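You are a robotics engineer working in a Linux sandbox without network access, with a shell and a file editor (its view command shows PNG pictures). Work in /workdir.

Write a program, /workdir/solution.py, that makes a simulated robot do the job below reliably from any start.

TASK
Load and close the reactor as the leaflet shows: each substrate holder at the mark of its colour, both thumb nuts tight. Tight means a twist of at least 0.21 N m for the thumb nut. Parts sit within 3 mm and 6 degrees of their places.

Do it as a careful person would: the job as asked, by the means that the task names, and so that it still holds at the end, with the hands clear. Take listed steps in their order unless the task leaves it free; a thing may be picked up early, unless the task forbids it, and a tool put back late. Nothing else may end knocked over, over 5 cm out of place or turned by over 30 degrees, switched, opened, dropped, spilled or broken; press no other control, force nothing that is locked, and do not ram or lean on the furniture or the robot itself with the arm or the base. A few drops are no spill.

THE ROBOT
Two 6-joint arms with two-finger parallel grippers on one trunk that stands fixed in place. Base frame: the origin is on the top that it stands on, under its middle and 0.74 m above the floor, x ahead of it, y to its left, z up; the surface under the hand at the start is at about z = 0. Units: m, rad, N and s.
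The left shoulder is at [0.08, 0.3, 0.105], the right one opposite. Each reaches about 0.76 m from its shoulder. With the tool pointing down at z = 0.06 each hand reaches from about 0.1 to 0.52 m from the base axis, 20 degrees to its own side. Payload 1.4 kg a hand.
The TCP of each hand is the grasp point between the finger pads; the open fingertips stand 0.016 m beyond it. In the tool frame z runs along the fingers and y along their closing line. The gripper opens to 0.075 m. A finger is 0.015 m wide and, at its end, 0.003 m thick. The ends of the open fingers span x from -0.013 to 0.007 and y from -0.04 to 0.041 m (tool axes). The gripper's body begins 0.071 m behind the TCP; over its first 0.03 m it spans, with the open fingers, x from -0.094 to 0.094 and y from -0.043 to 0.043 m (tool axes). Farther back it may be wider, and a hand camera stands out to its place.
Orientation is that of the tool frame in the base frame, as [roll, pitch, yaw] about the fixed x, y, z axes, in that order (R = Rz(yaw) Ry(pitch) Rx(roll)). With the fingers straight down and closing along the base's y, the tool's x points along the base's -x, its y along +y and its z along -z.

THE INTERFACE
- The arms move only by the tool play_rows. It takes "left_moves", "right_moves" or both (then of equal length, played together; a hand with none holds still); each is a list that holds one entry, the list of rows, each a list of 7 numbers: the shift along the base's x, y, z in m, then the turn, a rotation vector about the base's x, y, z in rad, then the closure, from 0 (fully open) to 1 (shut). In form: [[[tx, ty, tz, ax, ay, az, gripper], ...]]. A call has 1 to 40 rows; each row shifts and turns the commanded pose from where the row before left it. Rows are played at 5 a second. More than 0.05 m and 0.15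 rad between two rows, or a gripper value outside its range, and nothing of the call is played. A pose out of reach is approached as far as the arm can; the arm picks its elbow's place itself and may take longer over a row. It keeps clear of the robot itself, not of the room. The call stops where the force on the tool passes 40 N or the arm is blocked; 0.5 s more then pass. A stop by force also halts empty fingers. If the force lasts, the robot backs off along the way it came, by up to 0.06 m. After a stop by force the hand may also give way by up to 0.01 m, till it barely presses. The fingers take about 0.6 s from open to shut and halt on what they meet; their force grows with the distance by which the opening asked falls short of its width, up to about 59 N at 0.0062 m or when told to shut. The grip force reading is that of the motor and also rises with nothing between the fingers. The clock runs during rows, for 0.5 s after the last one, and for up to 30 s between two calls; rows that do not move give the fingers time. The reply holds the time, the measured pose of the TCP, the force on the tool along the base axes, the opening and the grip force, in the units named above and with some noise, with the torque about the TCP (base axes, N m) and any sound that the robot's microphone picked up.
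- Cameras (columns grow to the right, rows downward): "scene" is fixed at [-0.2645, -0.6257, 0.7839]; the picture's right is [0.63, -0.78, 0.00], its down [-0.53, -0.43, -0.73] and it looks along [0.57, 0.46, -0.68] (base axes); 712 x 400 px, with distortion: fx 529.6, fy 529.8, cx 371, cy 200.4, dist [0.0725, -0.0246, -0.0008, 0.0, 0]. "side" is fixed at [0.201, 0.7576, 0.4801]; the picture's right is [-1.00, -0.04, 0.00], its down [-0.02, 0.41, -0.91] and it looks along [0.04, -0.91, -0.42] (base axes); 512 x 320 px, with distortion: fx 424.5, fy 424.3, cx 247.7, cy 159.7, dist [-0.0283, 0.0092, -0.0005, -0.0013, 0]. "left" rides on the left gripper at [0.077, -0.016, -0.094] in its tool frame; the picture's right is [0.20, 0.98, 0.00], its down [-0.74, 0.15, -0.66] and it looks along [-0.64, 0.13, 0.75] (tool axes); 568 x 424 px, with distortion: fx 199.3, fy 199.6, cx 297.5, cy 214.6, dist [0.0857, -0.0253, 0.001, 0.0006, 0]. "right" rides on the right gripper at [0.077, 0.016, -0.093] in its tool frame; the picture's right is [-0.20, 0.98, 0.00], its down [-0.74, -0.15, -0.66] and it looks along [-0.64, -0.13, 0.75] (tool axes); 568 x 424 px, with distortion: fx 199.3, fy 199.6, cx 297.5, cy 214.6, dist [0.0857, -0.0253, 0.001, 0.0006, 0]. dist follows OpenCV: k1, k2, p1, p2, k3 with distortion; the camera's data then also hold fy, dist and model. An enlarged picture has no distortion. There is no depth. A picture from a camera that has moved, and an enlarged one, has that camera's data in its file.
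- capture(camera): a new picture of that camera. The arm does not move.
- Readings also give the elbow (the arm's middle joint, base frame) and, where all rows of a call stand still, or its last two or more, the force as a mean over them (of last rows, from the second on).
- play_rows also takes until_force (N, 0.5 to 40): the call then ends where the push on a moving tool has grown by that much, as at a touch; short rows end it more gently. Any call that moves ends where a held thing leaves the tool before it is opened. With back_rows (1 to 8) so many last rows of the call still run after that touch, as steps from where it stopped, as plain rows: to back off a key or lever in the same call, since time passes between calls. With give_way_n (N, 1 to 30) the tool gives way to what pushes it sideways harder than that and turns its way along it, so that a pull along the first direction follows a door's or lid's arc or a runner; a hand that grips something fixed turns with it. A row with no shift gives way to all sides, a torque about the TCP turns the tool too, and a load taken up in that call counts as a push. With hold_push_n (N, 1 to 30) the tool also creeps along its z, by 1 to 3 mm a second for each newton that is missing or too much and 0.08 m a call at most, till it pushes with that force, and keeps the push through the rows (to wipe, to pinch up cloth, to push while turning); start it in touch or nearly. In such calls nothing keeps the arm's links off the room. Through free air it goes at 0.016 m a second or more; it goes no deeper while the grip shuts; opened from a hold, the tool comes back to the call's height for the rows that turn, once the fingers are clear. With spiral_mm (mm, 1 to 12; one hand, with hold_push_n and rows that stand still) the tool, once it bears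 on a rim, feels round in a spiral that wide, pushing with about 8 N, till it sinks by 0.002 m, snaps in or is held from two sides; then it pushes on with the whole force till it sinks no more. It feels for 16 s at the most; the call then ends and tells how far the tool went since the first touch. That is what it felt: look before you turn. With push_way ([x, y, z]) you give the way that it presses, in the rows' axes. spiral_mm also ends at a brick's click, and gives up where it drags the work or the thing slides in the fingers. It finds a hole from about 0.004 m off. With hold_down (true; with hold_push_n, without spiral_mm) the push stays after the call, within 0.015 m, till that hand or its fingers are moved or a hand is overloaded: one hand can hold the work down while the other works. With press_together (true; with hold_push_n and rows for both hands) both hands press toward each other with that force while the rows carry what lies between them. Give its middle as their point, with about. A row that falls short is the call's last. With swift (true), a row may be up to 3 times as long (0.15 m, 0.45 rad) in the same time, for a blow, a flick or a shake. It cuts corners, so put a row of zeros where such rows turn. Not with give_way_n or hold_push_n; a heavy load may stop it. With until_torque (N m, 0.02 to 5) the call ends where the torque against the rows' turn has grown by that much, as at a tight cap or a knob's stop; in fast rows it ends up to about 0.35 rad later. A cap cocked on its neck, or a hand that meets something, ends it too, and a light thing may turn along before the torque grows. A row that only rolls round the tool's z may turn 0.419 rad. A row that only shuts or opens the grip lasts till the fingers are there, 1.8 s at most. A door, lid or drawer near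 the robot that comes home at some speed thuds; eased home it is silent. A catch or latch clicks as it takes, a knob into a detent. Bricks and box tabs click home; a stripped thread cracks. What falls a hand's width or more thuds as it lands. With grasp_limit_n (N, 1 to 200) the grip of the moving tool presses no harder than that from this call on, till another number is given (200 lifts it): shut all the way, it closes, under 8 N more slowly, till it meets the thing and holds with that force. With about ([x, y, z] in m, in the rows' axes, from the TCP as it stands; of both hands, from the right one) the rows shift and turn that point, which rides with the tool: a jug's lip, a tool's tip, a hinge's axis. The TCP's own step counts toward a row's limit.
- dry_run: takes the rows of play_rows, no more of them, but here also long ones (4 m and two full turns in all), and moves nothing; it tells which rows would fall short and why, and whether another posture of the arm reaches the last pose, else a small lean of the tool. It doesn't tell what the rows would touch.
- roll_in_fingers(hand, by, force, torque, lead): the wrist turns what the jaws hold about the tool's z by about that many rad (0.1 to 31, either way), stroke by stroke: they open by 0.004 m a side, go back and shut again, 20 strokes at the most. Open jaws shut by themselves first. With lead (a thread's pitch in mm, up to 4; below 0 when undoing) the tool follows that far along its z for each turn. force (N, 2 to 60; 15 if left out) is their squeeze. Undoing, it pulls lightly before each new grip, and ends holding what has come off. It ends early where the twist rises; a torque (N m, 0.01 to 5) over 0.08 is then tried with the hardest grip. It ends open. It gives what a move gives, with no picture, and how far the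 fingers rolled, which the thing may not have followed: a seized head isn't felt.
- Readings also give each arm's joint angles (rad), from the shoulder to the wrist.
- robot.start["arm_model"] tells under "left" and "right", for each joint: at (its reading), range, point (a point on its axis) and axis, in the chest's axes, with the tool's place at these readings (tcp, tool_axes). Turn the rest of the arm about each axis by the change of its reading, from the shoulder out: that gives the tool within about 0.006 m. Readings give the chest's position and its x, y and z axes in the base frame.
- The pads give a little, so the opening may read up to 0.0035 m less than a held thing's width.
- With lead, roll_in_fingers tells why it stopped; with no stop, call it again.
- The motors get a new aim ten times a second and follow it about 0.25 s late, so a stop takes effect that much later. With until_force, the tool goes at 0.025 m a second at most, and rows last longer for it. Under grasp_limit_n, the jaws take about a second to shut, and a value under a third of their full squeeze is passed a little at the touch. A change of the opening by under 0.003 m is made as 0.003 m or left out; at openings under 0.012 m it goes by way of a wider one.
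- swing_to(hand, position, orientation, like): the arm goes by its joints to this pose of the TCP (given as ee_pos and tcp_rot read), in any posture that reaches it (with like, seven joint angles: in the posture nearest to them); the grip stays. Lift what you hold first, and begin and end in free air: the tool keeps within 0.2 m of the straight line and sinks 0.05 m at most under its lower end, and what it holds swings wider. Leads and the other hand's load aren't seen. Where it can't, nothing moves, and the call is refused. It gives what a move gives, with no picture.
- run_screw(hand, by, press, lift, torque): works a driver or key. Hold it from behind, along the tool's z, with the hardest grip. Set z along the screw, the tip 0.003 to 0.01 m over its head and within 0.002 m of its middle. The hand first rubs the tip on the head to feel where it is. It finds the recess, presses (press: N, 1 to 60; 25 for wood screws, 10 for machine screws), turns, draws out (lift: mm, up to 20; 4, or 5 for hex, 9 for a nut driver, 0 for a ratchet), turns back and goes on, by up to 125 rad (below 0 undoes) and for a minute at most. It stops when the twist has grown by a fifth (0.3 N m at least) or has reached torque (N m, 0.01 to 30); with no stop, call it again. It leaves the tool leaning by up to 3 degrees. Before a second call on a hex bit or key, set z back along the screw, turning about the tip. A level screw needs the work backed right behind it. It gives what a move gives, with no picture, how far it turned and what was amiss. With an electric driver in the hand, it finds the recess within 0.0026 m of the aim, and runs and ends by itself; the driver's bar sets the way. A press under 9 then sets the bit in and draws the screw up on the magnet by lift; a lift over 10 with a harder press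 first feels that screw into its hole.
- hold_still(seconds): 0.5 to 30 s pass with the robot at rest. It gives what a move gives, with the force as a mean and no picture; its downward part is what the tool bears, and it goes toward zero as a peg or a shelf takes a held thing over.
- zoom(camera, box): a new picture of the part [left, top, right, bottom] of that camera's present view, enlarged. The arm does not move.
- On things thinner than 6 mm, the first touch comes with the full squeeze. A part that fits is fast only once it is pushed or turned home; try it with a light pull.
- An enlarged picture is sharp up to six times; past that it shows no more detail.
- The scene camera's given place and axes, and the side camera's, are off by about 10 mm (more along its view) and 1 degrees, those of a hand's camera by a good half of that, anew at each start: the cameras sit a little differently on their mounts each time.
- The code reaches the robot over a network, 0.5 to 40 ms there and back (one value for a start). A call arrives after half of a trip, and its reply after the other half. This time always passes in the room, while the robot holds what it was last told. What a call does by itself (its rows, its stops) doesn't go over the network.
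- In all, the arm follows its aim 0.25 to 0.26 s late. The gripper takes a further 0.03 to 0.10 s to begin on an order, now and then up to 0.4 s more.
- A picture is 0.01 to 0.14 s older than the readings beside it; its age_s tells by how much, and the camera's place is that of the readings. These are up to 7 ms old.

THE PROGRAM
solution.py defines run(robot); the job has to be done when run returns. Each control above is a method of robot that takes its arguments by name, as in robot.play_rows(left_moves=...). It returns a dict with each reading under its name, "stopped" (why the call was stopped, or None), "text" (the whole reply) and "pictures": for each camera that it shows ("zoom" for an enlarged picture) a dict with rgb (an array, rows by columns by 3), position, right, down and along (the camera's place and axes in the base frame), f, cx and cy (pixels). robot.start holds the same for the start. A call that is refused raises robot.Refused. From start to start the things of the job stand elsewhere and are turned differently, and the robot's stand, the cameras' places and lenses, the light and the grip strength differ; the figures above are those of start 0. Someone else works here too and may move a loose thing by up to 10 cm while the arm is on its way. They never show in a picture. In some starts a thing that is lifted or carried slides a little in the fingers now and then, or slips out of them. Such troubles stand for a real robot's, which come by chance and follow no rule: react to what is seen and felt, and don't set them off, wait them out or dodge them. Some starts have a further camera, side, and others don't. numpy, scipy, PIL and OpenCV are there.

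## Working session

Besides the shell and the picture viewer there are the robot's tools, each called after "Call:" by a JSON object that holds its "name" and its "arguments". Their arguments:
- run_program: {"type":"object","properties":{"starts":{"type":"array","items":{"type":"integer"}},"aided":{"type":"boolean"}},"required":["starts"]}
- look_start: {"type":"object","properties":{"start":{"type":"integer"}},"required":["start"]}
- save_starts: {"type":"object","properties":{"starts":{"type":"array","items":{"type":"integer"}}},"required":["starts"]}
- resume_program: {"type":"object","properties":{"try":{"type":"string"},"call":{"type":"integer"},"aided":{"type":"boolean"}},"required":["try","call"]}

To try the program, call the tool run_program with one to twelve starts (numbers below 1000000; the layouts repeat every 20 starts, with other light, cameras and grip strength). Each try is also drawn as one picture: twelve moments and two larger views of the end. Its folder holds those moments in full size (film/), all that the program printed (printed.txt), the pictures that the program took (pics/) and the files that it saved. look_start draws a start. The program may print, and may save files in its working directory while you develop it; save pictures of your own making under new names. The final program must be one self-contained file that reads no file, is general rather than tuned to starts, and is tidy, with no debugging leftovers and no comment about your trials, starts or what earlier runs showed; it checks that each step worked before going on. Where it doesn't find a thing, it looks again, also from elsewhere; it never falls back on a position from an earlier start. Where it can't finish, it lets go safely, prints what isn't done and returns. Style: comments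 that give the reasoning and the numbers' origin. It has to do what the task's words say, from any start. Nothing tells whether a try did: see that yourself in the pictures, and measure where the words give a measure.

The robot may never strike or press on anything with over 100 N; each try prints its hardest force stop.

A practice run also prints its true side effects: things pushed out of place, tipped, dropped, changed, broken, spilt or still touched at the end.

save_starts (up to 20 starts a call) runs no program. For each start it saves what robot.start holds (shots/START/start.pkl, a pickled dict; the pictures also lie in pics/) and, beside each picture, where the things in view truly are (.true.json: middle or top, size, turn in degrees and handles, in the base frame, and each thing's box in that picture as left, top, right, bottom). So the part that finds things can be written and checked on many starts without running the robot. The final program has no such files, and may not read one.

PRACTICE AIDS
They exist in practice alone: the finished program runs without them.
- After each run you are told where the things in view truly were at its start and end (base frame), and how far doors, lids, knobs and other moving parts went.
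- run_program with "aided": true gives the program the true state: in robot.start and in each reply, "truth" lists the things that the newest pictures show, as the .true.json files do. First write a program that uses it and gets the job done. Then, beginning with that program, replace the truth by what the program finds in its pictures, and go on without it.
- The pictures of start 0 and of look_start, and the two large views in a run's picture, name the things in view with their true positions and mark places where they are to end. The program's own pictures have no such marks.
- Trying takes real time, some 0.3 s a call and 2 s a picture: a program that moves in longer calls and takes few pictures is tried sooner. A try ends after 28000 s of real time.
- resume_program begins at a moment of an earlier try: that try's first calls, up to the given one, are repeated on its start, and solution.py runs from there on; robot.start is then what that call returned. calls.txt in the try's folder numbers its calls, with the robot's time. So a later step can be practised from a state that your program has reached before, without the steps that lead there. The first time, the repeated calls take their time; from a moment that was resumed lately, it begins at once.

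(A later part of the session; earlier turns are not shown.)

```bash
cd /workdir && cat src/05_dbg.py src/10_geom.py src/20_shape.py src/25_models.py
```

```text
import pickle, time  #DBG
_dbg_file = [None]  #DBG
_clock = [0, 0]  #DBG
def dbg(*words):  #DBG
    import numpy  #DBG
    numpy.set_printoptions(precision=2, suppress=True, linewidth=220)  #DBG
    if _dbg_file[0] is None: return  #DBG
    print(f'[{_clock[0]} {_clock[1]:.0f}s]', *[f'{w:.4g}' if isinstance(w, float) else w for w in words], file=_dbg_file[0], flush=True)  #DBG
def keep(name, thing):  #DBG
    if _dbg_file[0] is not None:  #DBG
        with open('kept.pkl', 'ab') as f: pickle.dump((name, _clock[0], thing), f)  #DBG
class Log:  #DBG
    def __init__(s, robot):  #DBG
        s._r = robot; s.start = robot.start; s.Refused = robot.Refused; s._f = open('log.pkl', 'wb'); s._n = 0  #DBG
        _dbg_file[0] = open('dbg.txt', 'w'); s.truth = robot.start.get('truth'); s._put('start', {}, robot.start)  #DBG
    def _put(s, name, kw, r):  #DBG
        d = dict(r); d['pictures'] = {c: {k: v for k, v in p.items() if k != 'rgb'} for c, p in r.get('pictures', {}).items()}  #DBG
        _clock[:] = s._n, r.get('time', _clock[1]); s.last = r  #DBG
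        if r.get('truth'): s.truth = r['truth']  #DBG
        pickle.dump((s._n, name, kw, d, time.time()), s._f); s._f.flush(); s._n += 1  #DBG
        extra = [x for x in r['text'].split('\n') if x and not x.startswith(('left_', 'right_', 'time:', 'chest ')) and 'allow a turn' not in x]  #DBG
        if name not in ('zoom', 'capture') and (extra or r.get('stopped')): dbg('REPLY', name, r.get('stopped'), extra)  #DBG
    def __getattr__(s, name):  #DBG
        def f(**kw):  #DBG
            r = getattr(s._r, name)(**kw); s._put(name, kw, r); return r  #DBG
        return f  #DBG
import functools
import itertools
import math

import cv2
import numpy as np
from scipy.spatial import ConvexHull, cKDTree

MM = 0.001
DEG = math.pi / 180
EX, EY, UP = np.eye(3)
CHANCE = np.random.default_rng(0)  # views and detours are found by sampling


# ---------------------------------------------------------------------------------------------
# Rigid motions
# ---------------------------------------------------------------------------------------------

def rot(vector):
    """Rotation matrix of a rotation vector."""
    return cv2.Rodrigues(np.asarray(vector, float))[0]


def rotvec(matrix):
    """Rotation vector of a rotation matrix (OpenCV rounds very small turns to zero)."""
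    sine = 0.5 * np.array([matrix[2, 1] - matrix[1, 2], matrix[0, 2] - matrix[2, 0],
                           matrix[1, 0] - matrix[0, 1]])
    if np.trace(matrix) > 2.9999:
        return sine
    return cv2.Rodrigues(np.ascontiguousarray(matrix))[0].ravel()


def norm(vector):
    return float(np.linalg.norm(vector))


def unit(vectors):
    return vectors / np.maximum(np.linalg.norm(vectors, axis=-1, keepdims=True), 1e-12)


def wrap(angle):
    return (angle + math.pi) % (2 * math.pi) - math.pi


def heading(vector):
    return math.atan2(vector[1], vector[0])


def angle_between(a, b):
    return math.acos(np.clip(unit(a) @ unit(b), -1, 1))


def turn_onto(a, b):
    """The shortest rotation that takes direction a to direction b."""
    axis = np.cross(a, b)
    if norm(axis) < 1e-9:
        axis = np.cross(a, [0.6, 0.8, 0.01])
    return rot(unit(axis) * angle_between(a, b))


def pose(rotation=np.eye(3), at=(0, 0, 0)):
    frame = np.eye(4)
    frame[:3, :3], frame[:3, 3] = rotation, at
    return frame


def inverse(frame):
    return pose(frame[:3, :3].T, -frame[:3, 3] @ frame[:3, :3])


def apply(frame, points):
    return np.asarray(points) @ frame[:3, :3].T + frame[:3, 3]


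def shifted(frame, shift):
    return pose(frame[:3, :3], frame[:3, 3] + shift)


def moved(frame, step):
    """The frame shifted by step[:3] and turned by step[3:] about its own origin (base axes)."""
    return pose(rot(step[3:]) @ frame[:3, :3], frame[:3, 3] + step[:3])


def step_between(a, b):
    """The step that moves frame a to frame b."""
    return np.concatenate([b[:3, 3] - a[:3, 3], rotvec(b[:3, :3] @ a[:3, :3].T)])


# ---------------------------------------------------------------------------------------------
# Shapes: the edges that a camera can see, and convex solids for hiding and collision tests
# ---------------------------------------------------------------------------------------------

class Solid:
    """A convex solid, kept as the planes that bound it."""

    def __init__(self, corners):
        self.corners = np.asarray(corners, float)
        planes = np.unique(ConvexHull(self.corners).equations.round(6), axis=0)
        self.normals, self.offsets = planes[:, :3], planes[:, 3]
        self.middle = (self.corners.min(0) + self.corners.max(0)) / 2
        self.radius = np.linalg.norm(self.corners - self.middle, axis=1).max()

    def distance(self, points):
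        """A lower bound of each point's distance; below zero inside."""
        return (points @ self.normals.T + self.offsets).max(1)

    def skin(self, spacing):
        """Points that cover the surface."""
        ticks = [np.linspace(low, high, math.ceil((high - low) / spacing) + 1)
                 for low, high in zip(self.corners.min(0), self.corners.max(0))]
        grid = np.stack(np.meshgrid(*ticks), -1).reshape(-1, 3)
        heights = grid @ self.normals.T + self.offsets
        onto = grid - heights.max(1, keepdims=True) * self.normals[heights.argmax(1)]
        near = (np.abs(heights.max(1)) < spacing / 2) & (self.distance(onto) < 0.2 * MM)
        return np.vstack([onto[near], self.corners])

    def hides(self, eye, points, grow):
        """Which lines of sight pass through the solid, grown by that much?"""
        sight = points - eye
        off_line = np.linalg.norm(np.cross(unit(sight), self.middle - eye), axis=1)
        near = off_line < self.radius + 2 * abs(grow)
        if near.any():
            start = self.normals @ eye + self.offsets - grow
            rate = sight[near] @ self.normals.T + 1e-15
            cut = -start / rate
            enter = np.where(rate < 0, cut, 0).max(1)
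            leave = np.where(rate > 0, cut, 1).min(1)
            near[near] = np.maximum(enter, 0) < np.minimum(leave, 1)
        return near


class Shape:
    """Points on edges, each with its direction, the normals of the two faces that meet there
    and the weight that it has where both faces show (on the outline it weighs 1).
    The builders take millimetres."""

    def __init__(self, spacing):
        self.spacing = spacing
        self.edges = np.zeros((0, 13))
        self.solids = []

    def skin(self):
        return np.vstack([solid.skin(np.clip(solid.radius / 8, 2.5 * MM, 5 * MM)) for solid in self.solids])

    def corners(self):
        return np.vstack([solid.corners for solid in self.solids])

    def edge(self, a, b, normal_1, normal_2, crease):
        count = max(1, round(norm(b - a) / self.spacing))
        points = a + np.outer((np.arange(count) + 0.5) / count, b - a)
        rest = np.concatenate([unit(b - a), normal_1, normal_2, [crease]])
        self.edges = np.vstack([self.edges, np.hstack([points * MM, np.tile(rest, (count, 1))])])

    def loft(self, rings, creases, upright_crease):
        """Edges of the surface through level rings. They run up the outside and down a hole;
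        level faces adjoin the first and the last one."""
        rings = np.asarray(rings, float)
        onward = np.roll(rings, -1, axis=1)
        faces = unit(np.cross(onward[:-1] - rings[:-1], rings[1:] - rings[:-1]))
        level = np.tile(UP * np.sign(rings[-1, 0, 2] - rings[0, 0, 2]), (1, rings.shape[1], 1))
        faces = np.concatenate([-level, faces, level])
        for i, j in np.ndindex(rings.shape[:2]):
            if creases[i] is not None:
                self.edge(rings[i, j], onward[i, j], faces[i, j], faces[i + 1, j], creases[i])
            if i and upright_crease is not None:
                self.edge(rings[i - 1, j], rings[i, j], faces[i, j - 1], faces[i, j], upright_crease)

    @staticmethod
    def ring(radius, z, x, sides):
        angles = (np.arange(sides) + 0.5) * 2 * math.pi / sides
        return np.c_[x + radius * np.cos(angles), radius * np.sin(angles), np.full(sides, z)]

    def drum(self, radius, low, high, x=0.0, bevel=0.0, sides=48):
        if bevel:
            profile = [(radius - bevel, low), (radius, low + bevel),
                       (radius, high - bevel), (radius - bevel, high)]
            creases = [0, 0.3, 0.3, 0]
        else:
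            profile, creases = [(radius, low), (radius, high)], [1, 1]
        self.loft([self.ring(r, z, x, sides) for r, z in profile], creases, 0)
        corners = [self.ring(r, z, x, min(sides, 16)) for r, z in profile]
        self.solids.append(Solid(np.vstack(corners) * MM))
        return self

    def box(self, half_x, half_y, low, high, crease=1.0):
        rings = [[(i * half_x, j * half_y, z) for i, j in ((1, 1), (-1, 1), (-1, -1), (1, -1))]
                 for z in (low, high)]
        self.loft(rings, [crease, crease], crease / 3)
        self.solids.append(Solid(np.vstack(rings) * MM))
        return self

    def outline(self, corners, normal):
        """A closed figure on a flat face."""
        corners = np.asarray(corners, float)
        for a, b in zip(corners, np.roll(corners, -1, axis=0)):
            self.edge(a, b, normal, normal, 1.0)
        return self

    def hole(self, radius, z, facing=1, x=0.0):
        return self.outline(self.ring(radius, z, x, 48 if radius > 8 else 24), UP * facing)


# All sizes were measured with the hand cameras. The block's frame lies on the table under its
# middle, with x through the bores and the colour marks on its -y side.
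BLOCK_TOP = 56.2 * MM
STUD_TOP = 116 * MM
BORES = (-56 * MM, 0.0, 56 * MM)
STUDS = (-98 * MM, 98 * MM)
MARK_Y = -29.5 * MM
BOARD_TOP = 8 * MM
COLOURS = ('blue', 'orange', 'green')


def block_shape():
    top = BLOCK_TOP / MM
    shape = Shape(3).box(120, 50, 0, 10.2, crease=0.3).box(110.1, 35.2, 10.2, top)
    for x in np.array(BORES) / MM:
        shape.hole(18.35, top, x=x)
        shape.outline([(x - 14, -35.2, top), (x + 14, -35.2, top), (x + 14, -24, top),
                       (x - 14, -24, top)], UP)
    for x in np.array(STUDS) / MM:
        shape.drum(4, top - 0.8, STUD_TOP / MM, x, bevel=0.8, sides=24)
    return shape


BLOCK = block_shape()


class Kind:
    """A kind of part. Its frame lies in its middle, with z pointing up once it is in the reactor.
    In mm: its width between the fingers; how far these reach down it; and the height of its
    underside as it begins to enter, and when it is home. It can be held at so many turns about z."""

    def __init__(self, name, shape, width, bite, entry, seat, turns=36):
        self.name, self.shape, self.turns = name, shape, np.arange(turns) * 2 * math.pi / turns
        self.width, self.bite, self.entry, self.seat = np.array([width, bite, entry, seat]) * MM
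        self.half = shape.corners[:, 2].max()


LINER = Kind('liner', Shape(2.5).drum(18, -26, 26, bevel=1.2).hole(14, 26), 36, 12, 56.2, 18)
HOLDER = Kind('holder', Shape(2).drum(13, -30, -24, bevel=0.8).drum(11.9, 14, 30, bevel=0.8), 24, 12, 68, 24)
LID = Kind('lid', Shape(2.5).drum(22, -12.5, 12.5, bevel=0.9), 44, 14, 82, 60)
BAR = Kind('clamp bar', Shape(3).box(113.8, 16.9, -3.3, 3.3).hole(5.1, 3.5, x=-98).hole(5.1, 3.5, x=98),
           34, 6, 116, 85, turns=2)
SPRING = Kind('spring pack', Shape(1.5).drum(11, -6, 6).hole(5.6, 6).hole(5.6, -6, facing=-1), 22, 9, 116, 92)
NUT = Kind('thumb nut', Shape(1.5).drum(16, -4, 8.5, sides=12).drum(9, -8.5, -4).hole(4.35, 8.5)
           .hole(4.35, -8.5, facing=-1), 31, 11, 116, 104, turns=12)

FULL_OPENING = 75 * MM
FINGERTIP = 16 * MM
# Sections of a finger from its root to its tip, in mm and tool axes:
# z, least x, most x, and how far its inner and outer faces lie beyond half the opening.
FINGER = ((-46, -60.6, 7, 3.1, 22.2), (-11, -28.9, 7, 0.8, 7.65), (16, -5, 7, 0, 2.85))


@functools.lru_cache(maxsize=64)
def hand_shape(opening):
    """The fingers' outline, and solids for the fingers, their wings and the rail."""
    shape, half = Shape(1.5), opening / MM / 2
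    boxes = [((-90, 8), (-55, 55), (-90, -52))]
    for side in (1, -1):
        rings = []
        for z, back, front, inner, outer in FINGER:
            low, high = sorted((side * (half + inner), side * (half + outer)))
            rings.append([(front, high, z), (back, high, z), (back, low, z), (front, low, z)])
        shape.loft(rings, [None, 0, 0], 0)
        shape.solids += [Solid(np.vstack(pair) * MM) for pair in zip(rings, rings[1:])]
        boxes.append(((-94, 8), (side * (half + 3), side * (half + 27)), (-72, -45)))
    shape.solids += [Solid(np.array(list(itertools.product(*box))) * MM) for box in boxes]
    return shape
```

```bash
cd /workdir && cat src/30_fit.py src/40_arm.py
```

```text
# ---------------------------------------------------------------------------------------------
# Fitting shapes to the edges in pictures
# ---------------------------------------------------------------------------------------------

class Body:
    """A shape at a pose in the base frame."""

    def __init__(self, shape, frame):
        self.shape, self.frame = shape, frame

    @property
    def at(self):
        return self.frame[:3, 3]

    @property
    def axis(self):
        return self.frame[:3, 2]

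    @property
    def corners(self):
        return apply(self.frame, self.shape.corners)

    def hides(self, eye, points, grow):
        back = inverse(self.frame)
        eye, points = apply(back, eye), apply(back, points)
        hidden = np.zeros(len(points), bool)
        for solid in self.shape.solids:
            hidden |= solid.hides(eye, points, grow)
        return hidden

    def edges_in(self, view, others=()):
        """Points, directions (both in the body's axes) and weights of the edges in view."""
        edges = self.shape.edges
        sight = unit(apply(inverse(self.frame), view.at) - edges[:, :3])
        first, second = (sight * edges[:, 6:9]).sum(1), (sight * edges[:, 9:12]).sum(1)
        # A crease next to a face that is seen edge-on can't be told from the outline.
        weights = np.where(first * second < 0, 1.0, edges[:, 12] * (np.minimum(first, second) > 0.1))
        edges, weights = edges[weights > 0], weights[weights > 0]
        points = apply(self.frame, edges[:, :3])
        shown = view.contains(points)
        for body in [self] + [other for other in others if other is not self]:
            grow = -0.15 * MM if body is self else 0.7 * MM
            shown[shown] = ~body.hides(view.at, points[shown], grow)
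        return edges[shown, :3], edges[shown, 3:6], weights[shown]


class Part(Body):
    def __init__(self, kind, frame, colour=None):
        super().__init__(kind.shape, frame)
        self.kind, self.colour = kind, colour
        self.name = f'{colour} {kind.name}' if colour else kind.name


class View:
    """A picture without distortion; frame holds its right, down and along axes and its place."""

    def __init__(self, picture, frame):
        self.rgb = picture['rgb']
        self.focal = picture['f']
        self.centre = np.array([picture['cx'], picture['cy']]) - 0.5  # given from the pixels' corner
        self.size = np.array(self.rgb.shape[1::-1])
        self.frame = frame
        # A lens blurs light, not grey levels: only in light does an edge keep its place.
        self.light = cv2.GaussianBlur(self.rgb.astype(np.float32) ** 2, (0, 0), 0.8)

    @property
    def at(self):
        return self.frame[:3, 3]

    def project(self, points):
        local = (points - self.at) @ self.frame[:3, :3]
        return self.focal * local[..., :2] / np.maximum(local[..., 2:], MM) + self.centre

    def rays(self, pixels):
        flat = (np.asarray(pixels) - self.centre) / self.focal
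        return unit(flat @ self.frame[:3, :2].T + self.frame[:3, 2])

    def on_level(self, pixels, height):
        rays = self.rays(pixels)
        return self.at + rays * (height - self.at[2]) / np.minimum(rays[..., 2:], -1e-3)

    def contains(self, points, border=4):
        pixels = self.project(points)
        return ((pixels > border) & (pixels < self.size - 1 - border)).all(-1)

    def pixels_per_metre(self, point):
        return self.focal / max((point - self.at) @ self.frame[:3, 2], 0.03)

    def sample(self, pixels, image=None):
        return cv2.remap(self.light if image is None else image, pixels.astype(np.float32), None,
                         cv2.INTER_LINEAR, borderMode=cv2.BORDER_REPLICATE)

    def edge_normals(self, points, directions):
        """Pixels of edge points, the edges' normals in the picture, and by how many pixels each
        edge moves across itself per metre that its point moves."""
        pixels = self.project(points)
        along = unit(self.project(points + 1e-4 * directions) - pixels)
        normals = along[:, ::-1] * [1, -1]
        depth = (points - self.at) @ self.frame[:3, 2]
        rate = np.c_[self.focal * normals, -((pixels - self.centre) * normals).sum(1)]
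        return pixels, normals, rate @ self.frame[:3, :3].T / depth[:, None]

    def nearest_edges(self, pixels, normals, reach):
        """Offset of the likeliest edge along each normal, and how distinct it is (0 to 1)."""
        steps = np.arange(-math.ceil(reach) - 2, math.ceil(reach) + 3)
        line = pixels[:, None] + steps[:, None] * normals[:, None]
        aside = 1.5 * (normals[:, ::-1] * [1, -1])[:, None]
        left, middle, right = (self.sample(line + k * aside) for k in (-1, 0, 1))
        profile = (left + middle + right) / 3
        across = np.linalg.norm(profile[:, 2:] - profile[:, :-2], axis=2) / 2
        lengthwise = np.linalg.norm(right - left, axis=2)[:, 2:-2] / 3
        before, here, after = across[:, :-2], across[:, 1:-1], across[:, 2:]
        # Grain gives slopes of about 1 grey level a pixel; an edge that runs askew counts less.
        slope = (here - 1.5 * lengthwise) / (2 * np.sqrt(profile[:, 2:-2].mean(2) + 25))
        slope = np.maximum(slope - 0.7, 0) * ((here >= before) & (here > after))
        distinct = slope / (slope + 3)
        best = (distinct * np.exp(-0.7 * (steps[2:-2] / reach) ** 2)).argmax(1)
        pick = np.arange(len(pixels)), best
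        bend = np.minimum(before[pick] - 2 * here[pick] + after[pick], -1e-6)
        fine = np.clip(0.5 * (before[pick] - after[pick]) / bend, -0.5, 0.5)
        return steps[2:-2][best] + fine, distinct[pick]


def leeway(shift, turn, axes=np.eye(3)):
    """Inverse covariance of a pose from its spreads (one number, or one for each of the axes)."""
    both = np.kron(np.eye(2), axes)
    return both @ np.diag(np.concatenate([np.ones(3) * shift, np.ones(3) * turn]) ** -2.0) @ both.T


def fit(views, bodies, free, reaches, others=()):
    """Move the views and bodies in free ({thing: leeway}) until the bodies' edges lie on those
    in the pictures. Edges are sought within each of the reaches (m) in turn.
    Returns the covariance of each pose that was moved."""
    slot = {thing: slice(6 * i, 6 * i + 6) for i, thing in enumerate(free)}
    expected = {thing: thing.frame for thing in free}
    scene = list(bodies) + list(others)
    for reach in reaches:
        matches = []
        for view, body in itertools.product(views, bodies):
            points, directions, weights = body.edges_in(view, scene)
            if len(points) < 6:
                continue
            pixels, normals, _ = view.edge_normals(apply(body.frame, points),
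                                                   directions @ body.frame[:3, :3].T)
            width = np.clip(reach * view.pixels_per_metre(body.at), 1.5, 60)
            offsets, distinct = view.nearest_edges(pixels, normals, width)
            matches.append((view, body, points, directions, pixels + offsets[:, None] * normals,
                            weights * distinct, width))
        for tighten in (1.0, 0.5, 0.3):
            matrix, vector = np.zeros((6 * len(free),) * 2), np.zeros(6 * len(free))
            for thing, weight in free.items():
                matrix[slot[thing], slot[thing]] = weight
                vector[slot[thing]] = weight @ step_between(thing.frame, expected[thing])
            for view, body, points, directions, found, weights, width in matches:
                points = apply(body.frame, points)
                pixels, normals, rate = view.edge_normals(points, directions @ body.frame[:3, :3].T)
                misses = ((found - pixels) * normals).sum(1)
                rows = np.zeros((len(points), len(vector)))
                for thing, sign in ((body, 1), (view, -1)):
                    if thing in slot:
                        rows[:, slot[thing]] = sign * np.c_[rate, np.cross(points - thing.at, rate)]
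                # Neighbouring points share their errors, so each counts as good to 1.5 pixels only.
                trust = weights / (1 + (misses / (tighten * width)) ** 2) ** 2 / max(1.5, width / 3) ** 2
                matrix += rows.T @ (rows * trust[:, None])
                vector += rows.T @ (misses * trust)
            step = np.linalg.solve(matrix, vector)
            for thing in free:
                thing.frame = moved(thing.frame, step[slot[thing]])
    covariance = np.linalg.inv(matrix)
    return {thing: covariance[slot[thing], slot[thing]] for thing in free}


def support(view, body, others=(), within=0.6 * MM):
    """The share of the body's visible edges that the picture bears out, and their number."""
    points, directions, weights = body.edges_in(view, others)
    if len(points) < 6:
        return 0.0, 0
    pixels, normals, _ = view.edge_normals(apply(body.frame, points), directions @ body.frame[:3, :3].T)
    width = max(1.2, within * view.pixels_per_metre(body.at))
    offsets, distinct = view.nearest_edges(pixels, normals, width)
    borne_out = np.minimum(2.5 * distinct, 1) * (np.abs(offsets) < width)
    return float(borne_out @ weights / weights.sum()), len(points)


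# ---------------------------------------------------------------------------------------------
# The arms
# ---------------------------------------------------------------------------------------------

class Trouble(Exception):
    """A step did not work; the caller looks again and tries anew."""


class Halted(Trouble):
    """The robot ended a move before its last row."""


def turns_about(axis, point, angles):
    """Frames (one for each angle) that turn about base axis 0, 1 or 2 through a point."""
    i, j = (axis + 1) % 3, (axis + 2) % 3
    frames = np.tile(np.eye(4), np.shape(angles) + (1, 1))
    frames[..., i, i] = frames[..., j, j] = np.cos(angles)
    frames[..., j, i] = np.sin(angles)
    frames[..., i, j] = -frames[..., j, i]
    frames[..., :3, 3] = point - frames[..., :3, :3] @ point
    return frames


def spread(frames, points):
    """The points (n x 3) as carried by each of the frames."""
    return np.asarray(points) @ np.swapaxes(frames[..., :3, :3], -1, -2) + frames[..., None, :3, 3]


def squared_up(axes):
    """The rotation matrix nearest to three rounded axes."""
    u, _, v = np.linalg.svd(np.array(axes, float).T)
    return u @ v


class Linkage:
    """Kinematics of an arm as its motors read it. All methods also take stacks of poses."""

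    JOINTS = [0, 1, 3, 4, 5, 6]  # the third of the seven readings is a dummy
    # In this posture the joints' axes lie along the base's z, y, y, y, x and z.
    SQUARE = np.array([0, 0, 1, 1, 1, 0]) * math.pi / 2
    AXES = (2, 1, 1, 1, 0, 2)

    def __init__(self, start, name):
        model = start['arm_model'][name]
        at, points, axes, self.range = (np.array(model[key], float)[self.JOINTS]
                                        for key in ('at', 'point', 'axis', 'range'))
        frame = pose(squared_up(start['chest axes']), start['chest position'])
        self.points, self.signs = np.zeros((6, 3)), np.zeros(6)
        for i in range(6):
            self.points[i] = apply(frame, points[i])
            self.signs[i] = np.sign((frame[:3, :3] @ axes[i])[self.AXES[i]])
            turn = rot(unit(axes[i]) * (self.SQUARE[i] - at[i]))
            frame = frame @ pose(turn, points[i] - turn @ points[i])
        self.square_tool = frame @ pose(squared_up(model['tool_axes']), model['tcp'])
        self.wrist = np.append(self.points[5, :2], self.points[4, 2])  # where the last two axes meet
        self.bones = np.diff(self.flat(np.vstack([self.points[:4], self.wrist])))

    @staticmethod
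    def flat(points):
        """Points in the arm's plane as z + ix, which a turn about y multiplies by exp(i angle)."""
        return points[..., 2] + 1j * points[..., 0]

    def links(self, joints):
        angles = (joints - self.SQUARE) * self.signs
        turns = (turns_about(self.AXES[i], self.points[i], angles[..., i]) for i in range(6))
        return list(itertools.accumulate(turns, np.matmul))

    def forward(self, joints):
        return self.links(joints)[-1] @ self.square_tool

    def backward(self, tools):
        """Joint angles with the elbow up; not a number where the arm is too short."""
        motion = tools @ inverse(self.square_tool)
        wrist = spread(motion, [self.wrist])[..., 0, :] - self.points[0]
        swing = np.arctan2(wrist[..., 1], wrist[..., 0])
        motion = turns_about(2, self.points[0], -swing) @ motion
        pitch = np.arctan2(motion[..., 0, 2], motion[..., 2, 2])
        tilt = -np.arcsin(np.clip(motion[..., 1, 2], -1, 1))
        roll = np.arctan2(motion[..., 1, 0], motion[..., 1, 1])
        _, upper, lower, cuff = self.bones
        aim = self.flat(spread(motion, [self.wrist])[..., 0, :] - self.points[1]) - cuff * np.exp(1j * pitch)
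        cosine = (abs(aim) ** 2 - abs(upper) ** 2 - abs(lower) ** 2) / abs(2 * upper * lower)
        bend = np.arccos(np.clip(cosine, -1, 1)) - np.angle(lower / upper)
        lift = np.angle(aim / (upper + lower * np.exp(1j * bend)))
        angles = np.stack([swing, lift, bend, pitch - lift - bend, tilt, roll], -1)
        return np.where(np.abs(cosine)[..., None] < 1, angles * self.signs + self.SQUARE, np.nan)

    def rates(self, joints, point):
        """Shift of a point on the hand, and the hand's turn, per radian of each joint (6 x 6)."""
        columns = []
        for i, link in enumerate(self.links(joints)):
            axis = link[:3, self.AXES[i]] * self.signs[i]
            columns.append(np.append(np.cross(axis, point - apply(link, self.points[i])), axis))
        return np.array(columns).T

    def spare(self, joints):
        """How far (rad) the arm is from the nearest end of a joint's range, or from losing a degree
        of freedom: at the ends of the third and fifth joints, and with the wrist over its foot."""
        spare = np.minimum(joints - self.range[:, 0], self.range[:, 1] - joints)
        spare[..., [2, 4]] -= 0.25
        pitches = np.cumsum(((joints - self.SQUARE) * self.signs)[..., :4] * [0, 1, 1, 1], -1)
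        wrist = np.exp(1j * pitches) @ self.bones
        return np.nan_to_num(np.minimum(spare.min(-1), np.angle(wrist) - 0.2), nan=-1.0)


class Arm:
    """One arm with its hand and camera. Poses given to it and by it are true ones: its readings
    are corrected by 18 errors (a zero for each joint, a step of the base, a step of the tool)."""

    ERROR_SPREAD = np.repeat([0.025, 0.05, 8 * MM, 0.006, 1 * MM, 0.005], 3)
    # A sliding joint trails its command by DRAG (rad), on top of a trim for the arm's sag that is
    # learnt as it moves. At rest it sticks harder, and so it starts with a jump of about 0.006 rad.
    DRAG = np.array([4, 9, 6, 10, 8, 8]) * 0.001

    def __init__(self, robot, name):
        self.robot, self.name = robot, name
        self.linkage = Linkage(robot.start, name)
        self.errors = np.zeros(18)
        self.closure = 0.0
        self.held, self.grip = None, None  # a part in the fingers, and its pose in the tool's frame
        self.bias, self.trim = np.zeros(6), np.zeros(6)
        self.take_readings(robot.start)
        self.command = self.joints
        self.nominal_mount = inverse(self.read_tool) @ self.camera_as_read(robot.start['pictures'][name])
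        self.mount = self.nominal_mount

    @staticmethod
    def camera_as_read(picture):
        return pose(squared_up([picture[key] for key in ('right', 'down', 'along')]), picture['position'])

    def take_readings(self, reply):
        roll, pitch, yaw = reply[self.name + '_tcp_rot']
        self.read_tool = pose(rot(UP * yaw) @ rot(EY * pitch) @ rot(EX * roll), reply[self.name + '_ee_pos'])
        self.joints = self.linkage.backward(self.read_tool) + self.bias
        self.opening = reply[self.name + '_width']
        self.force = np.array(reply[self.name + '_contact_force'])
        self.torque = np.array(reply[self.name + '_moment'])

    def corrections(self):
        return moved(np.eye(4), self.errors[6:12]), moved(np.eye(4), self.errors[12:])

    def tool_at(self, joints):
        base, tip = self.corrections()
        return base @ self.linkage.forward(joints + self.errors[:6]) @ tip

    def joints_for(self, tools):
        base, tip = self.corrections()
        return self.linkage.backward(inverse(base) @ tools @ inverse(tip)) - self.errors[:6]

    def error_rates(self, joints):
        """The camera's step per unit of each error (6 x 18)."""
        tool = self.tool_at(joints)
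        axes, camera = tool[:3, :3], (tool @ self.mount)[:3, 3]
        rates = np.zeros((6, 18))
        rates[:, :6] = self.linkage.rates(joints + self.errors[:6], camera - self.errors[6:9])
        rates[:, 6:12], rates[:, 12:] = np.eye(6), np.kron(np.eye(2), axes)
        rates[:3, 9:12] = np.cross(np.eye(3), camera).T
        rates[:3, 15:] = np.cross(axes.T, camera - tool[:3, 3]).T
        return rates

    @property
    def tool(self):
        return self.tool_at(self.joints)

    def hand(self):
        return Body(hand_shape(max(self.opening, 0.0)), self.tool)

    def balls(self, joints):
        """Centres and radii of balls that enclose the arm: five for its foot and upper arm,
        five for the forearm and wrist, five for the hand and its camera."""
        links, points = self.linkage.links(joints + self.errors[:6]), self.linkage.points
        centres = [spread(links[0], points[:1]), spread(links[1], np.linspace(points[1], points[2], 4)),
                   spread(links[2], np.linspace(points[2], points[3], 5)[1:]),
                   spread(links[3], [points[4] + 0.015 * EX]),
                   spread(links[5] @ self.linkage.square_tool,
                          [(-0.044, 0, -0.165), (-0.044, 0, -0.115), (-0.044, 0, -0.062),
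                           (-0.008, 0, -0.012), self.mount[:3, 3] + [0.006, 0, -0.007]])]
        radii = [0.06, 0.055, 0.04, 0.04, 0.06, 0.045, 0.045, 0.045, 0.05, 0.05, 0.045, 0.045, 0.075, 0.04, 0.025]
        return np.concatenate(centres, axis=-2) + self.errors[6:9], np.array(radii)

    def play(self, commands, in_touch=False, **options):
        """Command the joint angles in turn, one a row."""
        commands = np.clip(commands, *(self.linkage.range + [0.004, -0.004]).T)
        if (self.linkage.spare(commands) <= 0).any():
            raise Trouble(f'the {self.name} arm cannot reach there')
        dragged = [self.joints]
        for command in commands - self.trim:
            dragged.append(np.clip(dragged[-1], command - self.DRAG, command + self.DRAG))
        for first in range(0, len(commands), 40):
            batch = commands[first:first + 40]
            tools = self.linkage.forward(np.vstack([self.command, batch]))
            rows = [step_between(a, b).tolist() + [self.closure] for a, b in zip(tools, tools[1:])]
            reply = self.robot.play_rows(**{self.name + '_moves': [rows]}, **options)
            self.take_readings(reply)
            self.command = batch[-1]
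            if reply['stopped'] or 'out of reach' in reply['text']:
                self.command = self.joints
                raise Halted(f"the {self.name} arm stopped: {reply['stopped'] or 'out of reach'}")
        if not in_touch:
            slid = np.ptp(dragged, axis=0) > 0.003
            self.trim = np.clip(self.trim + 0.7 * slid * (dragged[-1] - self.joints), -0.04, 0.04)
        return reply

    def follow(self, waypoints, pace=0.035):
        """Go through the joint angles at up to pace metres a row, easing in and out."""
        corners = [self.command] + list(waypoints)
        path = np.vstack([np.linspace(a, b, 20) for a, b in zip(corners, corners[1:])])
        tools = self.linkage.forward(path)
        steps = np.array([step_between(a, b) for a, b in zip(tools, tools[1:])])
        # A row may turn by 0.15 rad at the most.
        rows = np.maximum(np.linalg.norm(steps[:, :3], axis=1) / pace,
                          np.linalg.norm(steps[:, 3:], axis=1) / 0.135)
        done = np.append(0, np.cumsum(rows + 1e-9))
        shares = np.cumsum([0.4] + [1] * max(0, math.ceil(done[-1] - 1.2)) + [0.6, 0.2, 0])
        self.play(np.array([np.interp(shares / shares[-1] * done[-1], done, joint) for joint in path.T]).T)

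    def within_reach(self, tool):
        """Joint angles for the pose, leant outward about the TCP as far as the wrist needs."""
        across = unit(np.cross(tool[:3, 3] - self.linkage.points[0], UP))
        joints = self.joints_for(np.array([moved(tool, np.append([0, 0, 0], across * lean * DEG))
                                           for lean in range(50)]))
        reached = self.linkage.spare(joints) > 0.025
        if not reached.any():
            raise Trouble(f'the {self.name} arm cannot reach there')
        return joints[reached.argmax()]

    def steer(self, path, in_touch=False):
        """Take the joints along the path, leading each by its drag. At the end the lead is taken
        off, since a joint on the verge of sliding is shaken loose by the next one that moves."""
        path = np.vstack([self.joints, path])
        moving = np.ptp(path, axis=0) > 0.0025
        leads = moving * self.DRAG * np.sign(np.diff(path, axis=0))
        ready = np.linspace(self.command - self.trim, path[0] + 0.8 * leads[0], 3)[1:]
        commands = np.vstack([ready, path[1:] + leads, path[-1] + leads[-1], path[-1] + 0.2 * leads[-1]])
        self.play(commands + self.trim, in_touch)
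        dbg('  steer', len(path), 'left', (path[-1] - self.joints) * 1e3, step_between(self.tool, self.tool_at(path[-1]))[:3] * 1e3, 'trim', (self.trim * 1e3).round(), 'F', self.force)  #DBG

    def glide(self, tool, pace=6 * MM, in_touch=False):
        """Go straight to the pose at up to pace metres a row."""
        start = self.tool
        step = step_between(start, tool)
        count = math.ceil(max(norm(step[:3]) / pace, norm(step[3:]) / 0.05, 2))
        self.steer([self.within_reach(moved(start, share * step))
                    for share in np.arange(1, count + 1) / count], in_touch)

    def settle(self, tool, tolerance, patience=4):
        """Go to the pose, and correct until the readings put the TCP that close."""
        for _ in range(patience):
            self.glide(tool)
            if norm(tool[:3, 3] - self.tool[:3, 3]) < tolerance:
                break

    def shift(self, point, step, **how):
        """Move so that a point that rides on the tool makes the step."""
        self.glide(moved(pose(at=point), step) @ pose(at=-point) @ self.tool, **how)

    def rates(self, point):
        return self.linkage.rates(self.joints + self.errors[:6], point)

    def nudge(self, point, shift):
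        """Shift the point level by less than the joints' jumps. Only the light wrist joints move,
        and each backs off first, so that it is already sliding when it gets to its goal."""
        rates, change = self.rates(point), np.zeros(6)
        change[3:5] = np.linalg.solve(rates[:2, 3:5], shift[:2])
        goal = self.joints + change
        back = goal + (np.abs(change) > 0.001) * np.where(rates[2] > 0.02, 0.014, -0.014)  # never downward
        self.steer(np.vstack([(self.joints + back) / 2, np.linspace(back, goal, 4)]))

    def dip_way(self, point):
        """The point's step for each metre that the shoulder alone lowers it."""
        rate = self.rates(point)[:, 1]
        return rate / -rate[2]

    def dip(self, point, depth):
        """Lower the point by the shoulder alone. That lies about as high as the work, so the way is
        nearly straight down, and friction holds all other joints where they are."""
        goal = self.joints - np.eye(6)[1] * depth / self.rates(point)[2, 1]
        self.steer(np.linspace(self.joints, goal, 4)[1:], in_touch=True)

    def set_fingers(self, opening, squeeze=200):
        self.closure = float(np.clip(1 - opening / FULL_OPENING, 0, 1))
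        reply = self.play([self.command] * 3, grasp_limit_n=squeeze)
        dbg('  fingers', opening, self.opening, reply[self.name + '_finger_force'])  #DBG

    def look(self, points=None, margin=0.0):
        """A view from the hand's camera, enlarged to the points and margin metres around them."""
        whole = self.robot.start['pictures'][self.name]
        size = np.array(whole['rgb'].shape[1::-1])
        low, high = np.zeros(2), size
        if points is not None:
            local = apply(inverse(self.tool @ self.mount), points)
            local[:, 2] = np.maximum(local[:, 2], 0.03)
            flat = np.clip(local[:, :2] / local[:, 2:], -1.5, 1.5)
            square = (flat ** 2).sum(1, keepdims=True)
            bulge = 1 + whole['dist'][0] * square + whole['dist'][1] * square ** 2
            pixels = whole['f'] * flat * bulge + [whole['cx'], whole['cy']]
            around = whole['f'] * margin * np.sqrt(1 + square) / local[:, 2:]
            low, high = np.maximum((pixels - around).min(0), 0), np.minimum((pixels + around).max(0), size)
            half = np.maximum(high - low, size / 6) / 2  # past six times there is no more detail
            middle = np.clip((low + high) / 2, half, size - half)
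            low, high = middle - half, middle + half
        box = [int(round(edge)) for edge in (*low, *high)]
        picture = self.robot.zoom(camera=self.name, box=box)['pictures']['zoom']
        # The camera's place is the finest reading; that of the tool is up to 1 mm off it.
        joints = self.linkage.backward(self.camera_as_read(picture) @ inverse(self.nominal_mount))
        self.bias, self.joints = self.bias + joints - self.joints, joints
        view = View(picture, self.tool @ self.mount)
        view.hand = self.hand()
        keep('view', (self.name, view.frame, view.hand.frame, self.opening))  #DBG
        return view
```

```bash
cd /workdir && cat src/45_room.py src/50_see.py src/60_survey.py
```

```text
# ---------------------------------------------------------------------------------------------
# Keeping clear
# ---------------------------------------------------------------------------------------------

class Room:
    """What one arm has to keep clear of: the table, a cloud of points, and the robot itself."""

    def __init__(self, arm, other, cloud):
        self.arm, self.tree = arm, cKDTree(cloud, balanced_tree=False)
        centres, radii = other.balls(other.joints)
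        trunk = np.linspace([0, 0, 0], [-0.04, 0, 0.6], 9)  # the post between the arms
        self.other = np.vstack([centres, trunk]), np.append(radii, [0.1] * len(trunk))

    def gap(self, points, radii=0.0, horizon=0.03):
        """Least distance of each set of points (or balls) from things, up to the horizon."""
        distance = self.tree.query(points, distance_upper_bound=horizon + np.max(radii))[0]
        return np.minimum((np.minimum(distance, points[..., 2]) - radii).min(-1), horizon)

    def arm_gap(self, joints, with_fingers=True):
        """Least gap around the arm in each posture. Without the fingers, it is left to the caller
        to look at these and at what they hold more closely."""
        centres, radii = self.arm.balls(joints)
        checked = list(range(6, 15)) if with_fingers else [6, 7, 8, 9, 10, 11, 14]
        gaps = [self.gap(centres[..., checked, :], radii[checked])]
        if with_fingers and self.arm.held:
            skin = self.arm.held.shape.skin
            load = spread(self.arm.tool_at(joints) @ self.arm.grip, skin[::len(skin) // 60])
            gaps.append(self.gap(load, 4 * MM))
            centres, radii = np.concatenate([centres, load], -2), np.append(radii, [4 * MM] * load.shape[-2])

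        def between(first, others, other_radii):
            apart = np.linalg.norm(centres[..., first:, None, :] - others[..., None, :, :], axis=-1)
            return (apart - radii[first:, None] - other_radii).min((-1, -2))

        return np.min(gaps + [between(1, *self.other), between(11, centres[..., :5, :], radii[:5])], axis=0)

    def route(self, goal, margin=0.02):
        """Joint angles to go through on the way to the goal, or None."""
        start, linkage = self.arm.command, self.arm.linkage
        ends = np.array([start, goal])
        end_gaps, end_balls = self.arm_gap(ends), self.arm.balls(ends)[0]

        def is_clear(waypoints):
            path = np.vstack([np.linspace(a, b, 2 + int(np.abs(b - a).max() / 0.04))
                              for a, b in zip([start] + waypoints, waypoints)])
            # The ends may lie closer to things than the margin; then the gap has to open steadily.
            away = np.linalg.norm(self.arm.balls(path)[0][:, None] - end_balls, axis=-1).max(-1)
            needed = np.minimum((end_gaps - 2 * MM + 0.25 * away).min(1), margin)
            return (linkage.spare(path) > 0).all() and (self.arm_gap(path) >= needed).all()

        def raised(joints, size):  # the shoulder leans back and the forearm comes up
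            change = size * CHANCE.uniform([-0.3, -1, -0.8, -0.8, -0.5, -0.5], [0.3, 0.1, 0.3, 0.2, 0.5, 0.5])
            return np.clip(joints + change, linkage.range[:, 0] + 0.02, linkage.range[:, 1] - 0.02)

        if is_clear([goal]):
            return [goal]
        for size in np.linspace(0.1, 1.0, 40):
            for detour in ([raised((start + goal) / 2, size)], [raised(start, size), raised(goal, size)]):
                if is_clear(detour + [goal]):
                    return detour + [goal]
        return None

    def go_to_first(self, goals):
        """Move to the first of the postures to which there is a way."""
        for goal in goals[:6]:
            waypoints = self.route(goal)
            if waypoints:
                return self.arm.follow(waypoints)
        raise Trouble(f'no clear way for the {self.arm.name} arm')

    def viewpoints(self, points, distances, slants, margin=0.025, count=15000):
        """Clear postures that show the points, and the camera's frame in each. The camera's
        distance and its slant from the vertical lie in the given ranges."""
        def axes_about(z, hint):
            x = unit(np.cross(hint, z))
            return np.stack([x, np.cross(z, x), z], -1)

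        bearing, slant = CHANCE.uniform(0, 2 * math.pi, count), CHANCE.uniform(*slants, count)
        outward = np.c_[np.sin(slant) * np.cos(bearing), np.sin(slant) * np.sin(bearing), np.cos(slant)]
        # The fingers fill the middle of the picture's lower half, so the aim lies in the upper one.
        aim = unit(CHANCE.uniform([-0.6, -0.6, 1], [0.6, -0.2, 1], (count, 3)))
        cameras = np.tile(np.eye(4), (count, 1, 1))
        cameras[:, :3, :3] = (axes_about(-outward, CHANCE.normal(size=(count, 3)))
                              @ axes_about(aim, EY).swapaxes(1, 2))
        cameras[:, :3, 3] = (points.min(0) + points.max(0)) / 2 + outward * CHANCE.uniform(*distances, (count, 1))
        joints = self.arm.joints_for(cameras @ inverse(self.arm.mount))
        good = self.arm.linkage.spare(joints) > 0.03
        good[good] = self.arm_gap(joints[good]) >= margin
        local = (points - cameras[:, None, :3, 3]) @ cameras[:, :3, :3]
        across, down = np.moveaxis(local[..., :2] / np.maximum(local[..., 2:], MM), -1, 0)
        shown = good * ((np.abs(across) < 1.2) & (down > -0.92) & (down < 0.1)).mean(1)
        good &= shown >= 0.95 * shown.max()
        return joints[good], cameras[good]


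# ---------------------------------------------------------------------------------------------
# Finding things in a picture
# ---------------------------------------------------------------------------------------------

COARSE_TO_FINE = [12 * MM, 12 * MM, 8 * MM, 5 * MM, 3 * MM, 2 * MM, 1 * MM, 0.7 * MM, 0.4 * MM]
# Hue range (degrees) and least saturation of the paints on the marks and caps.
PAINTS = {'blue': (200, 245, 0.4), 'orange': (5, 32, 0.62), 'green': (105, 160, 0.38)}


def refit(views, body, loose, reach, others, good=0.85, tries=7):
    """Fit the body where it is thought to be and, unless the views bear that out well, also from
    places around. Returns the support of the best pose, in which the body is left."""
    expected, best = body.frame, (-1.0, None)
    reaches = [step for step in COARSE_TO_FINE if step <= reach]
    for offset in np.vstack([np.zeros(3), Shape.ring(0.8 * reach, 0, 0, 6)])[:tries]:
        body.frame = shifted(expected, offset)
        fit(views, [body], {body: loose}, reaches, others)
        shares, counts = np.array([support(view, body, others) for view in views]).T
        step = step_between(expected, body.frame)
        share = shares @ counts / max(counts.sum(), 20) * (step @ loose @ step < 30)
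        best = max(best, (share, body.frame), key=lambda found: found[0])
        if best[0] > good:
            break
    share, body.frame = best
    return share


def paint_masks(rgb):
    hue, saturation, value = cv2.split(cv2.cvtColor(cv2.blur(rgb, (3, 3)).astype(np.float32), cv2.COLOR_RGB2HSV))
    return {colour: (hue > low) & (hue < high) & (saturation > least) & (value > 45)
            for colour, (low, high, least) in PAINTS.items()}


def block_guesses(view):
    """Poses of the block that would put two of its marks on painted spots in the view."""
    spots = []
    for colour, mask in paint_masks(view.rgb).items():
        _, _, stats, middles = cv2.connectedComponentsWithStats(mask.astype(np.uint8))
        for area, pixel in zip(stats[1:, cv2.CC_STAT_AREA], middles[1:]):
            place = view.on_level(pixel, BLOCK_TOP)
            if 80 < area / (view.pixels_per_metre(place) * MM) ** 2 < 1500:  # a mark has 310 mm2 on top
                spots.append((colour, place))
    guesses = []
    for (first, a), (second, b), (third, c) in itertools.permutations(spots, 3):
        length, crooked = norm(c - a) / (BORES[2] - BORES[0]), norm((a + c) / 2 - b)
        if len({first, second, third}) == 3 and 0.7 < length < 1.4 and crooked < 10 * MM:
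            turn = rot(UP * heading(c - a))
            middle = view.at + ((a + b + c) / 3 - view.at) / length
            guesses.append(pose(turn, middle - turn @ [0, MARK_Y, BLOCK_TOP]))
    return guesses


def find_block(view, expected=(), others=()):
    """The block as the view shows it, with the covariance of its pose; or None."""
    best, best_share = None, 0.6
    for frame in list(expected) + block_guesses(view):
        block = Body(BLOCK, frame)
        block.covariance = fit([view], [block], {block: leeway(0.02, 0.1)}, COARSE_TO_FINE,
                               [view.hand, *others])[block]
        share, count = support(view, block, [view.hand, *others])
        if share > best_share and count > 200:
            best, best_share = block, share
    dbg('block share', best_share)  #DBG
    return best


def mark_colours(view, block):
    """For each bore, the share of its mark that shows each of the paints (3 x 3)."""
    patch = np.array(list(itertools.product((-9, -3, 3, 9), (-2, 2), (0,)))) * MM + [0, MARK_Y, BLOCK_TOP]
    pixels = np.array([view.project(apply(block.frame, patch + x * EX)) for x in BORES])
    masks = paint_masks(view.rgb)
    return np.stack([view.sample(pixels, masks[colour].astype(np.float32)).mean(1) for colour in COLOURS], 1)


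# ---------------------------------------------------------------------------------------------
# The workplace: what is known of it, and how it is surveyed
# ---------------------------------------------------------------------------------------------

# The part of the table that the arms reach, in cells of 1 cm.
CELL = 0.01
GRID = np.stack(np.meshgrid(np.arange(0, 0.8, CELL), np.arange(-0.85, 0.85, CELL), [0.0], indexing='ij'),
                -1)[:, :, 0]
CLUTTER = 0.13  # the hands start over the things, at about this height


def disc(middle, radius):
    return middle + np.vstack([Shape.ring(r * radius, 0, 0, 12) for r in (0.5, 1)])


class Workplace:
    def __init__(self, robot):
        self.robot = robot
        self.arms = [Arm(robot, 'left'), Arm(robot, 'right')]
        self.block, self.colours = None, None
        self.boards, self.parts = [], []
        # Heights of what is not known by its shape. Until the table has been seen, anything may
        # stand under the hands and, rising steeply as the leaflet does, behind them.
        self.heaps = np.clip(1.9 * (GRID[..., 0] - 0.43), CLUTTER, 0.3)

    def other(self, arm):
        return self.arms[1 - self.arms.index(arm)]

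    def bodies(self, without=()):
        held = [arm.held for arm in self.arms]
        return [body for body in [self.block] + self.boards + self.parts
                if body and body not in held and body not in without]

    def room(self, arm, without=()):
        heaps = (GRID + self.heaps[..., None] * UP)[self.heaps > 0]
        skins = [apply(body.frame, body.shape.skin) for body in self.bodies(without)]
        return Room(arm, self.other(arm), np.vstack([heaps] + skins))

    def park(self, arm):
        """Draw the arm back and up, and swing it to its own side."""
        posture = np.array([-0.7, -0.35, 1.65, 1.45, math.pi / 2, 0])
        if np.abs(arm.command - posture).max() > 0.05:
            self.room(arm).go_to_first([posture])

    def fit_fingers(self, arm, views):
        """Find how the camera sits on the hand, from the fingers in its pictures."""
        hand = Body(arm.hand().shape, np.eye(4))
        for view in views:
            view.frame = arm.nominal_mount
        fit(views, [hand], {hand: leeway(0.01, 0.01)}, COARSE_TO_FINE + [0.5 * MM])
        dbg('fingers', [support(view, hand) for view in views], step_between(np.eye(4), hand.frame) * 1e3)  #DBG
        arm.mount = inverse(hand.frame) @ arm.nominal_mount

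    def solve_errors(self, sightings):
        """The arms' errors and the block's place that best explain the sightings: tuples of an
        arm, its joints, the block in its camera's frame, and that pose's covariance.
        Returns each sighting's misfit in standard deviations."""
        prior = np.concatenate([Arm.ERROR_SPREAD, Arm.ERROR_SPREAD, [1, 1, 10]]) ** -2.0
        unmodelled = np.linalg.inv(leeway(0.7 * MM, 0.004))
        for tolerance in (100, 100, 30, 10, 5, 5):
            matrix = np.diag(prior)
            vector = -prior * np.concatenate([arm.errors for arm in self.arms] + [np.zeros(3)])
            misfits = []
            for arm, joints, seen, covariance in sightings:
                camera = arm.tool_at(joints) @ arm.mount
                rates = arm.error_rates(joints)
                rates[:3] += np.cross(rates[3:].T, camera[:3, :3] @ seen[:3, 3]).T
                rows = np.zeros((6, 39))
                first = 18 * self.arms.index(arm)
                rows[:, first:first + 18] = rates
                rows[[0, 1, 5], [36, 37, 38]] = -1  # the block stands flat on the table
                miss = step_between(camera @ seen, self.block.frame)
                weight = np.linalg.inv(covariance + unmodelled)
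                misfits.append(math.sqrt(miss @ weight @ miss))
                weight /= 1 + (misfits[-1] / tolerance) ** 2
                matrix += rows.T @ weight @ rows
                vector += rows.T @ weight @ miss
            step = np.linalg.solve(matrix, vector)
            for arm, change in zip(self.arms, step[:36].reshape(2, 18)):
                arm.errors = arm.errors + change
            self.block.frame = moved(self.block.frame, np.array([*step[36:38], 0, 0, 0, step[38]]))
        return np.array(misfits)

    def seek_block(self, arm):
        """Look over the table, from its middle outward, until the block shows."""
        for y in (0.0, -0.2, 0.2, -0.1, 0.1, -0.35, 0.35, 0.0, -0.2):
            room, area = self.room(arm), disc(np.array([0.32, y, BLOCK_TOP]), 0.14)
            postures, _ = room.viewpoints(area, (0.28, 0.42), (15 * DEG, 55 * DEG))
            if len(postures):
                room.go_to_first(postures[np.abs(postures - arm.command).sum(1).argsort()])
                block = find_block(arm.look(area, 0.06))
                if block:
                    self.block = Body(BLOCK, pose(rot(UP * heading(block.frame[:3, 0])), block.at * [1, 1, 0]))
                    return
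        raise Trouble('the reactor block is nowhere to be seen')

    def calibrate(self, views_each=11):
        """Learn the arms' errors by looking at the block in postures as unlike as possible."""
        sightings, paint = [], np.zeros((3, 3))
        self.block = None
        for arm in reversed(self.arms):
            self.park(self.other(arm))
            if not self.block:
                self.seek_block(arm)
            visited, finger_views, count = [arm.command], [], 0
            while count < views_each:
                if len(visited) > 2 * views_each:
                    raise Trouble(f'the {arm.name} camera does not make out the block')
                room = self.room(arm)
                postures, _ = room.viewpoints(self.block.corners, (0.2, 0.42), (5 * DEG, 58 * DEG))
                novelty = np.linalg.norm((postures[:, None] - visited) * [2, 2, 2, 1, 1, 0.6], axis=2).min(1)
                room.go_to_first(postures[(0.15 * np.abs(postures - arm.command).max(1) - novelty).argsort()])
                visited.append(arm.command)
                if len(finger_views) < 4:
                    finger_views.append(arm.look(apply(arm.tool, [(0, 0.06, 0.016), (0, -0.06, 0.016),
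                                                                  (-0.04, 0, -0.03)]), 0.02))
                    self.fit_fingers(arm, finger_views)
                view = arm.look(self.block.corners, 0.04 if count < 3 else 0.012)
                block = find_block(view, [self.block.frame])
                if block:
                    count += 1
                    dbg(arm.name, 'sighting off', step_between(self.block.frame, block.frame) * 1e3)  #DBG
                    paint += mark_colours(view, block)
                    sightings.append((arm, arm.joints, inverse(view.frame) @ block.frame, block.covariance))
                    misfits = self.solve_errors(sightings)
        dbg('misfits', misfits, 'paint', paint, [arm.errors * 1e3 for arm in self.arms], self.block.at)  #DBG
        if np.quantile(misfits, 0.85) > 6:
            raise Trouble('the sightings of the block disagree')
        order = max(itertools.permutations(range(3)), key=lambda order: paint[range(3), order].sum())
        self.colours = [COLOURS[i] for i in order]

    def overview(self, middle, radius=0.15, slants=(0, 25 * DEG)):
        """A view from above of a round patch of the table."""
        arm = self.arms[0 if middle[1] > 0 else 1]
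        self.park(self.other(arm))
        room, area = self.room(arm), disc(middle, radius)
        postures, cameras = room.viewpoints(area, (0.26, 0.36), slants)
        slant = np.arccos(unit(cameras[:, :3, 3] - middle)[:, 2])
        room.go_to_first(postures[(slant + 0.05 * np.abs(postures - arm.command).sum(1)).argsort()])
        return arm.look(area, 0.01)
```

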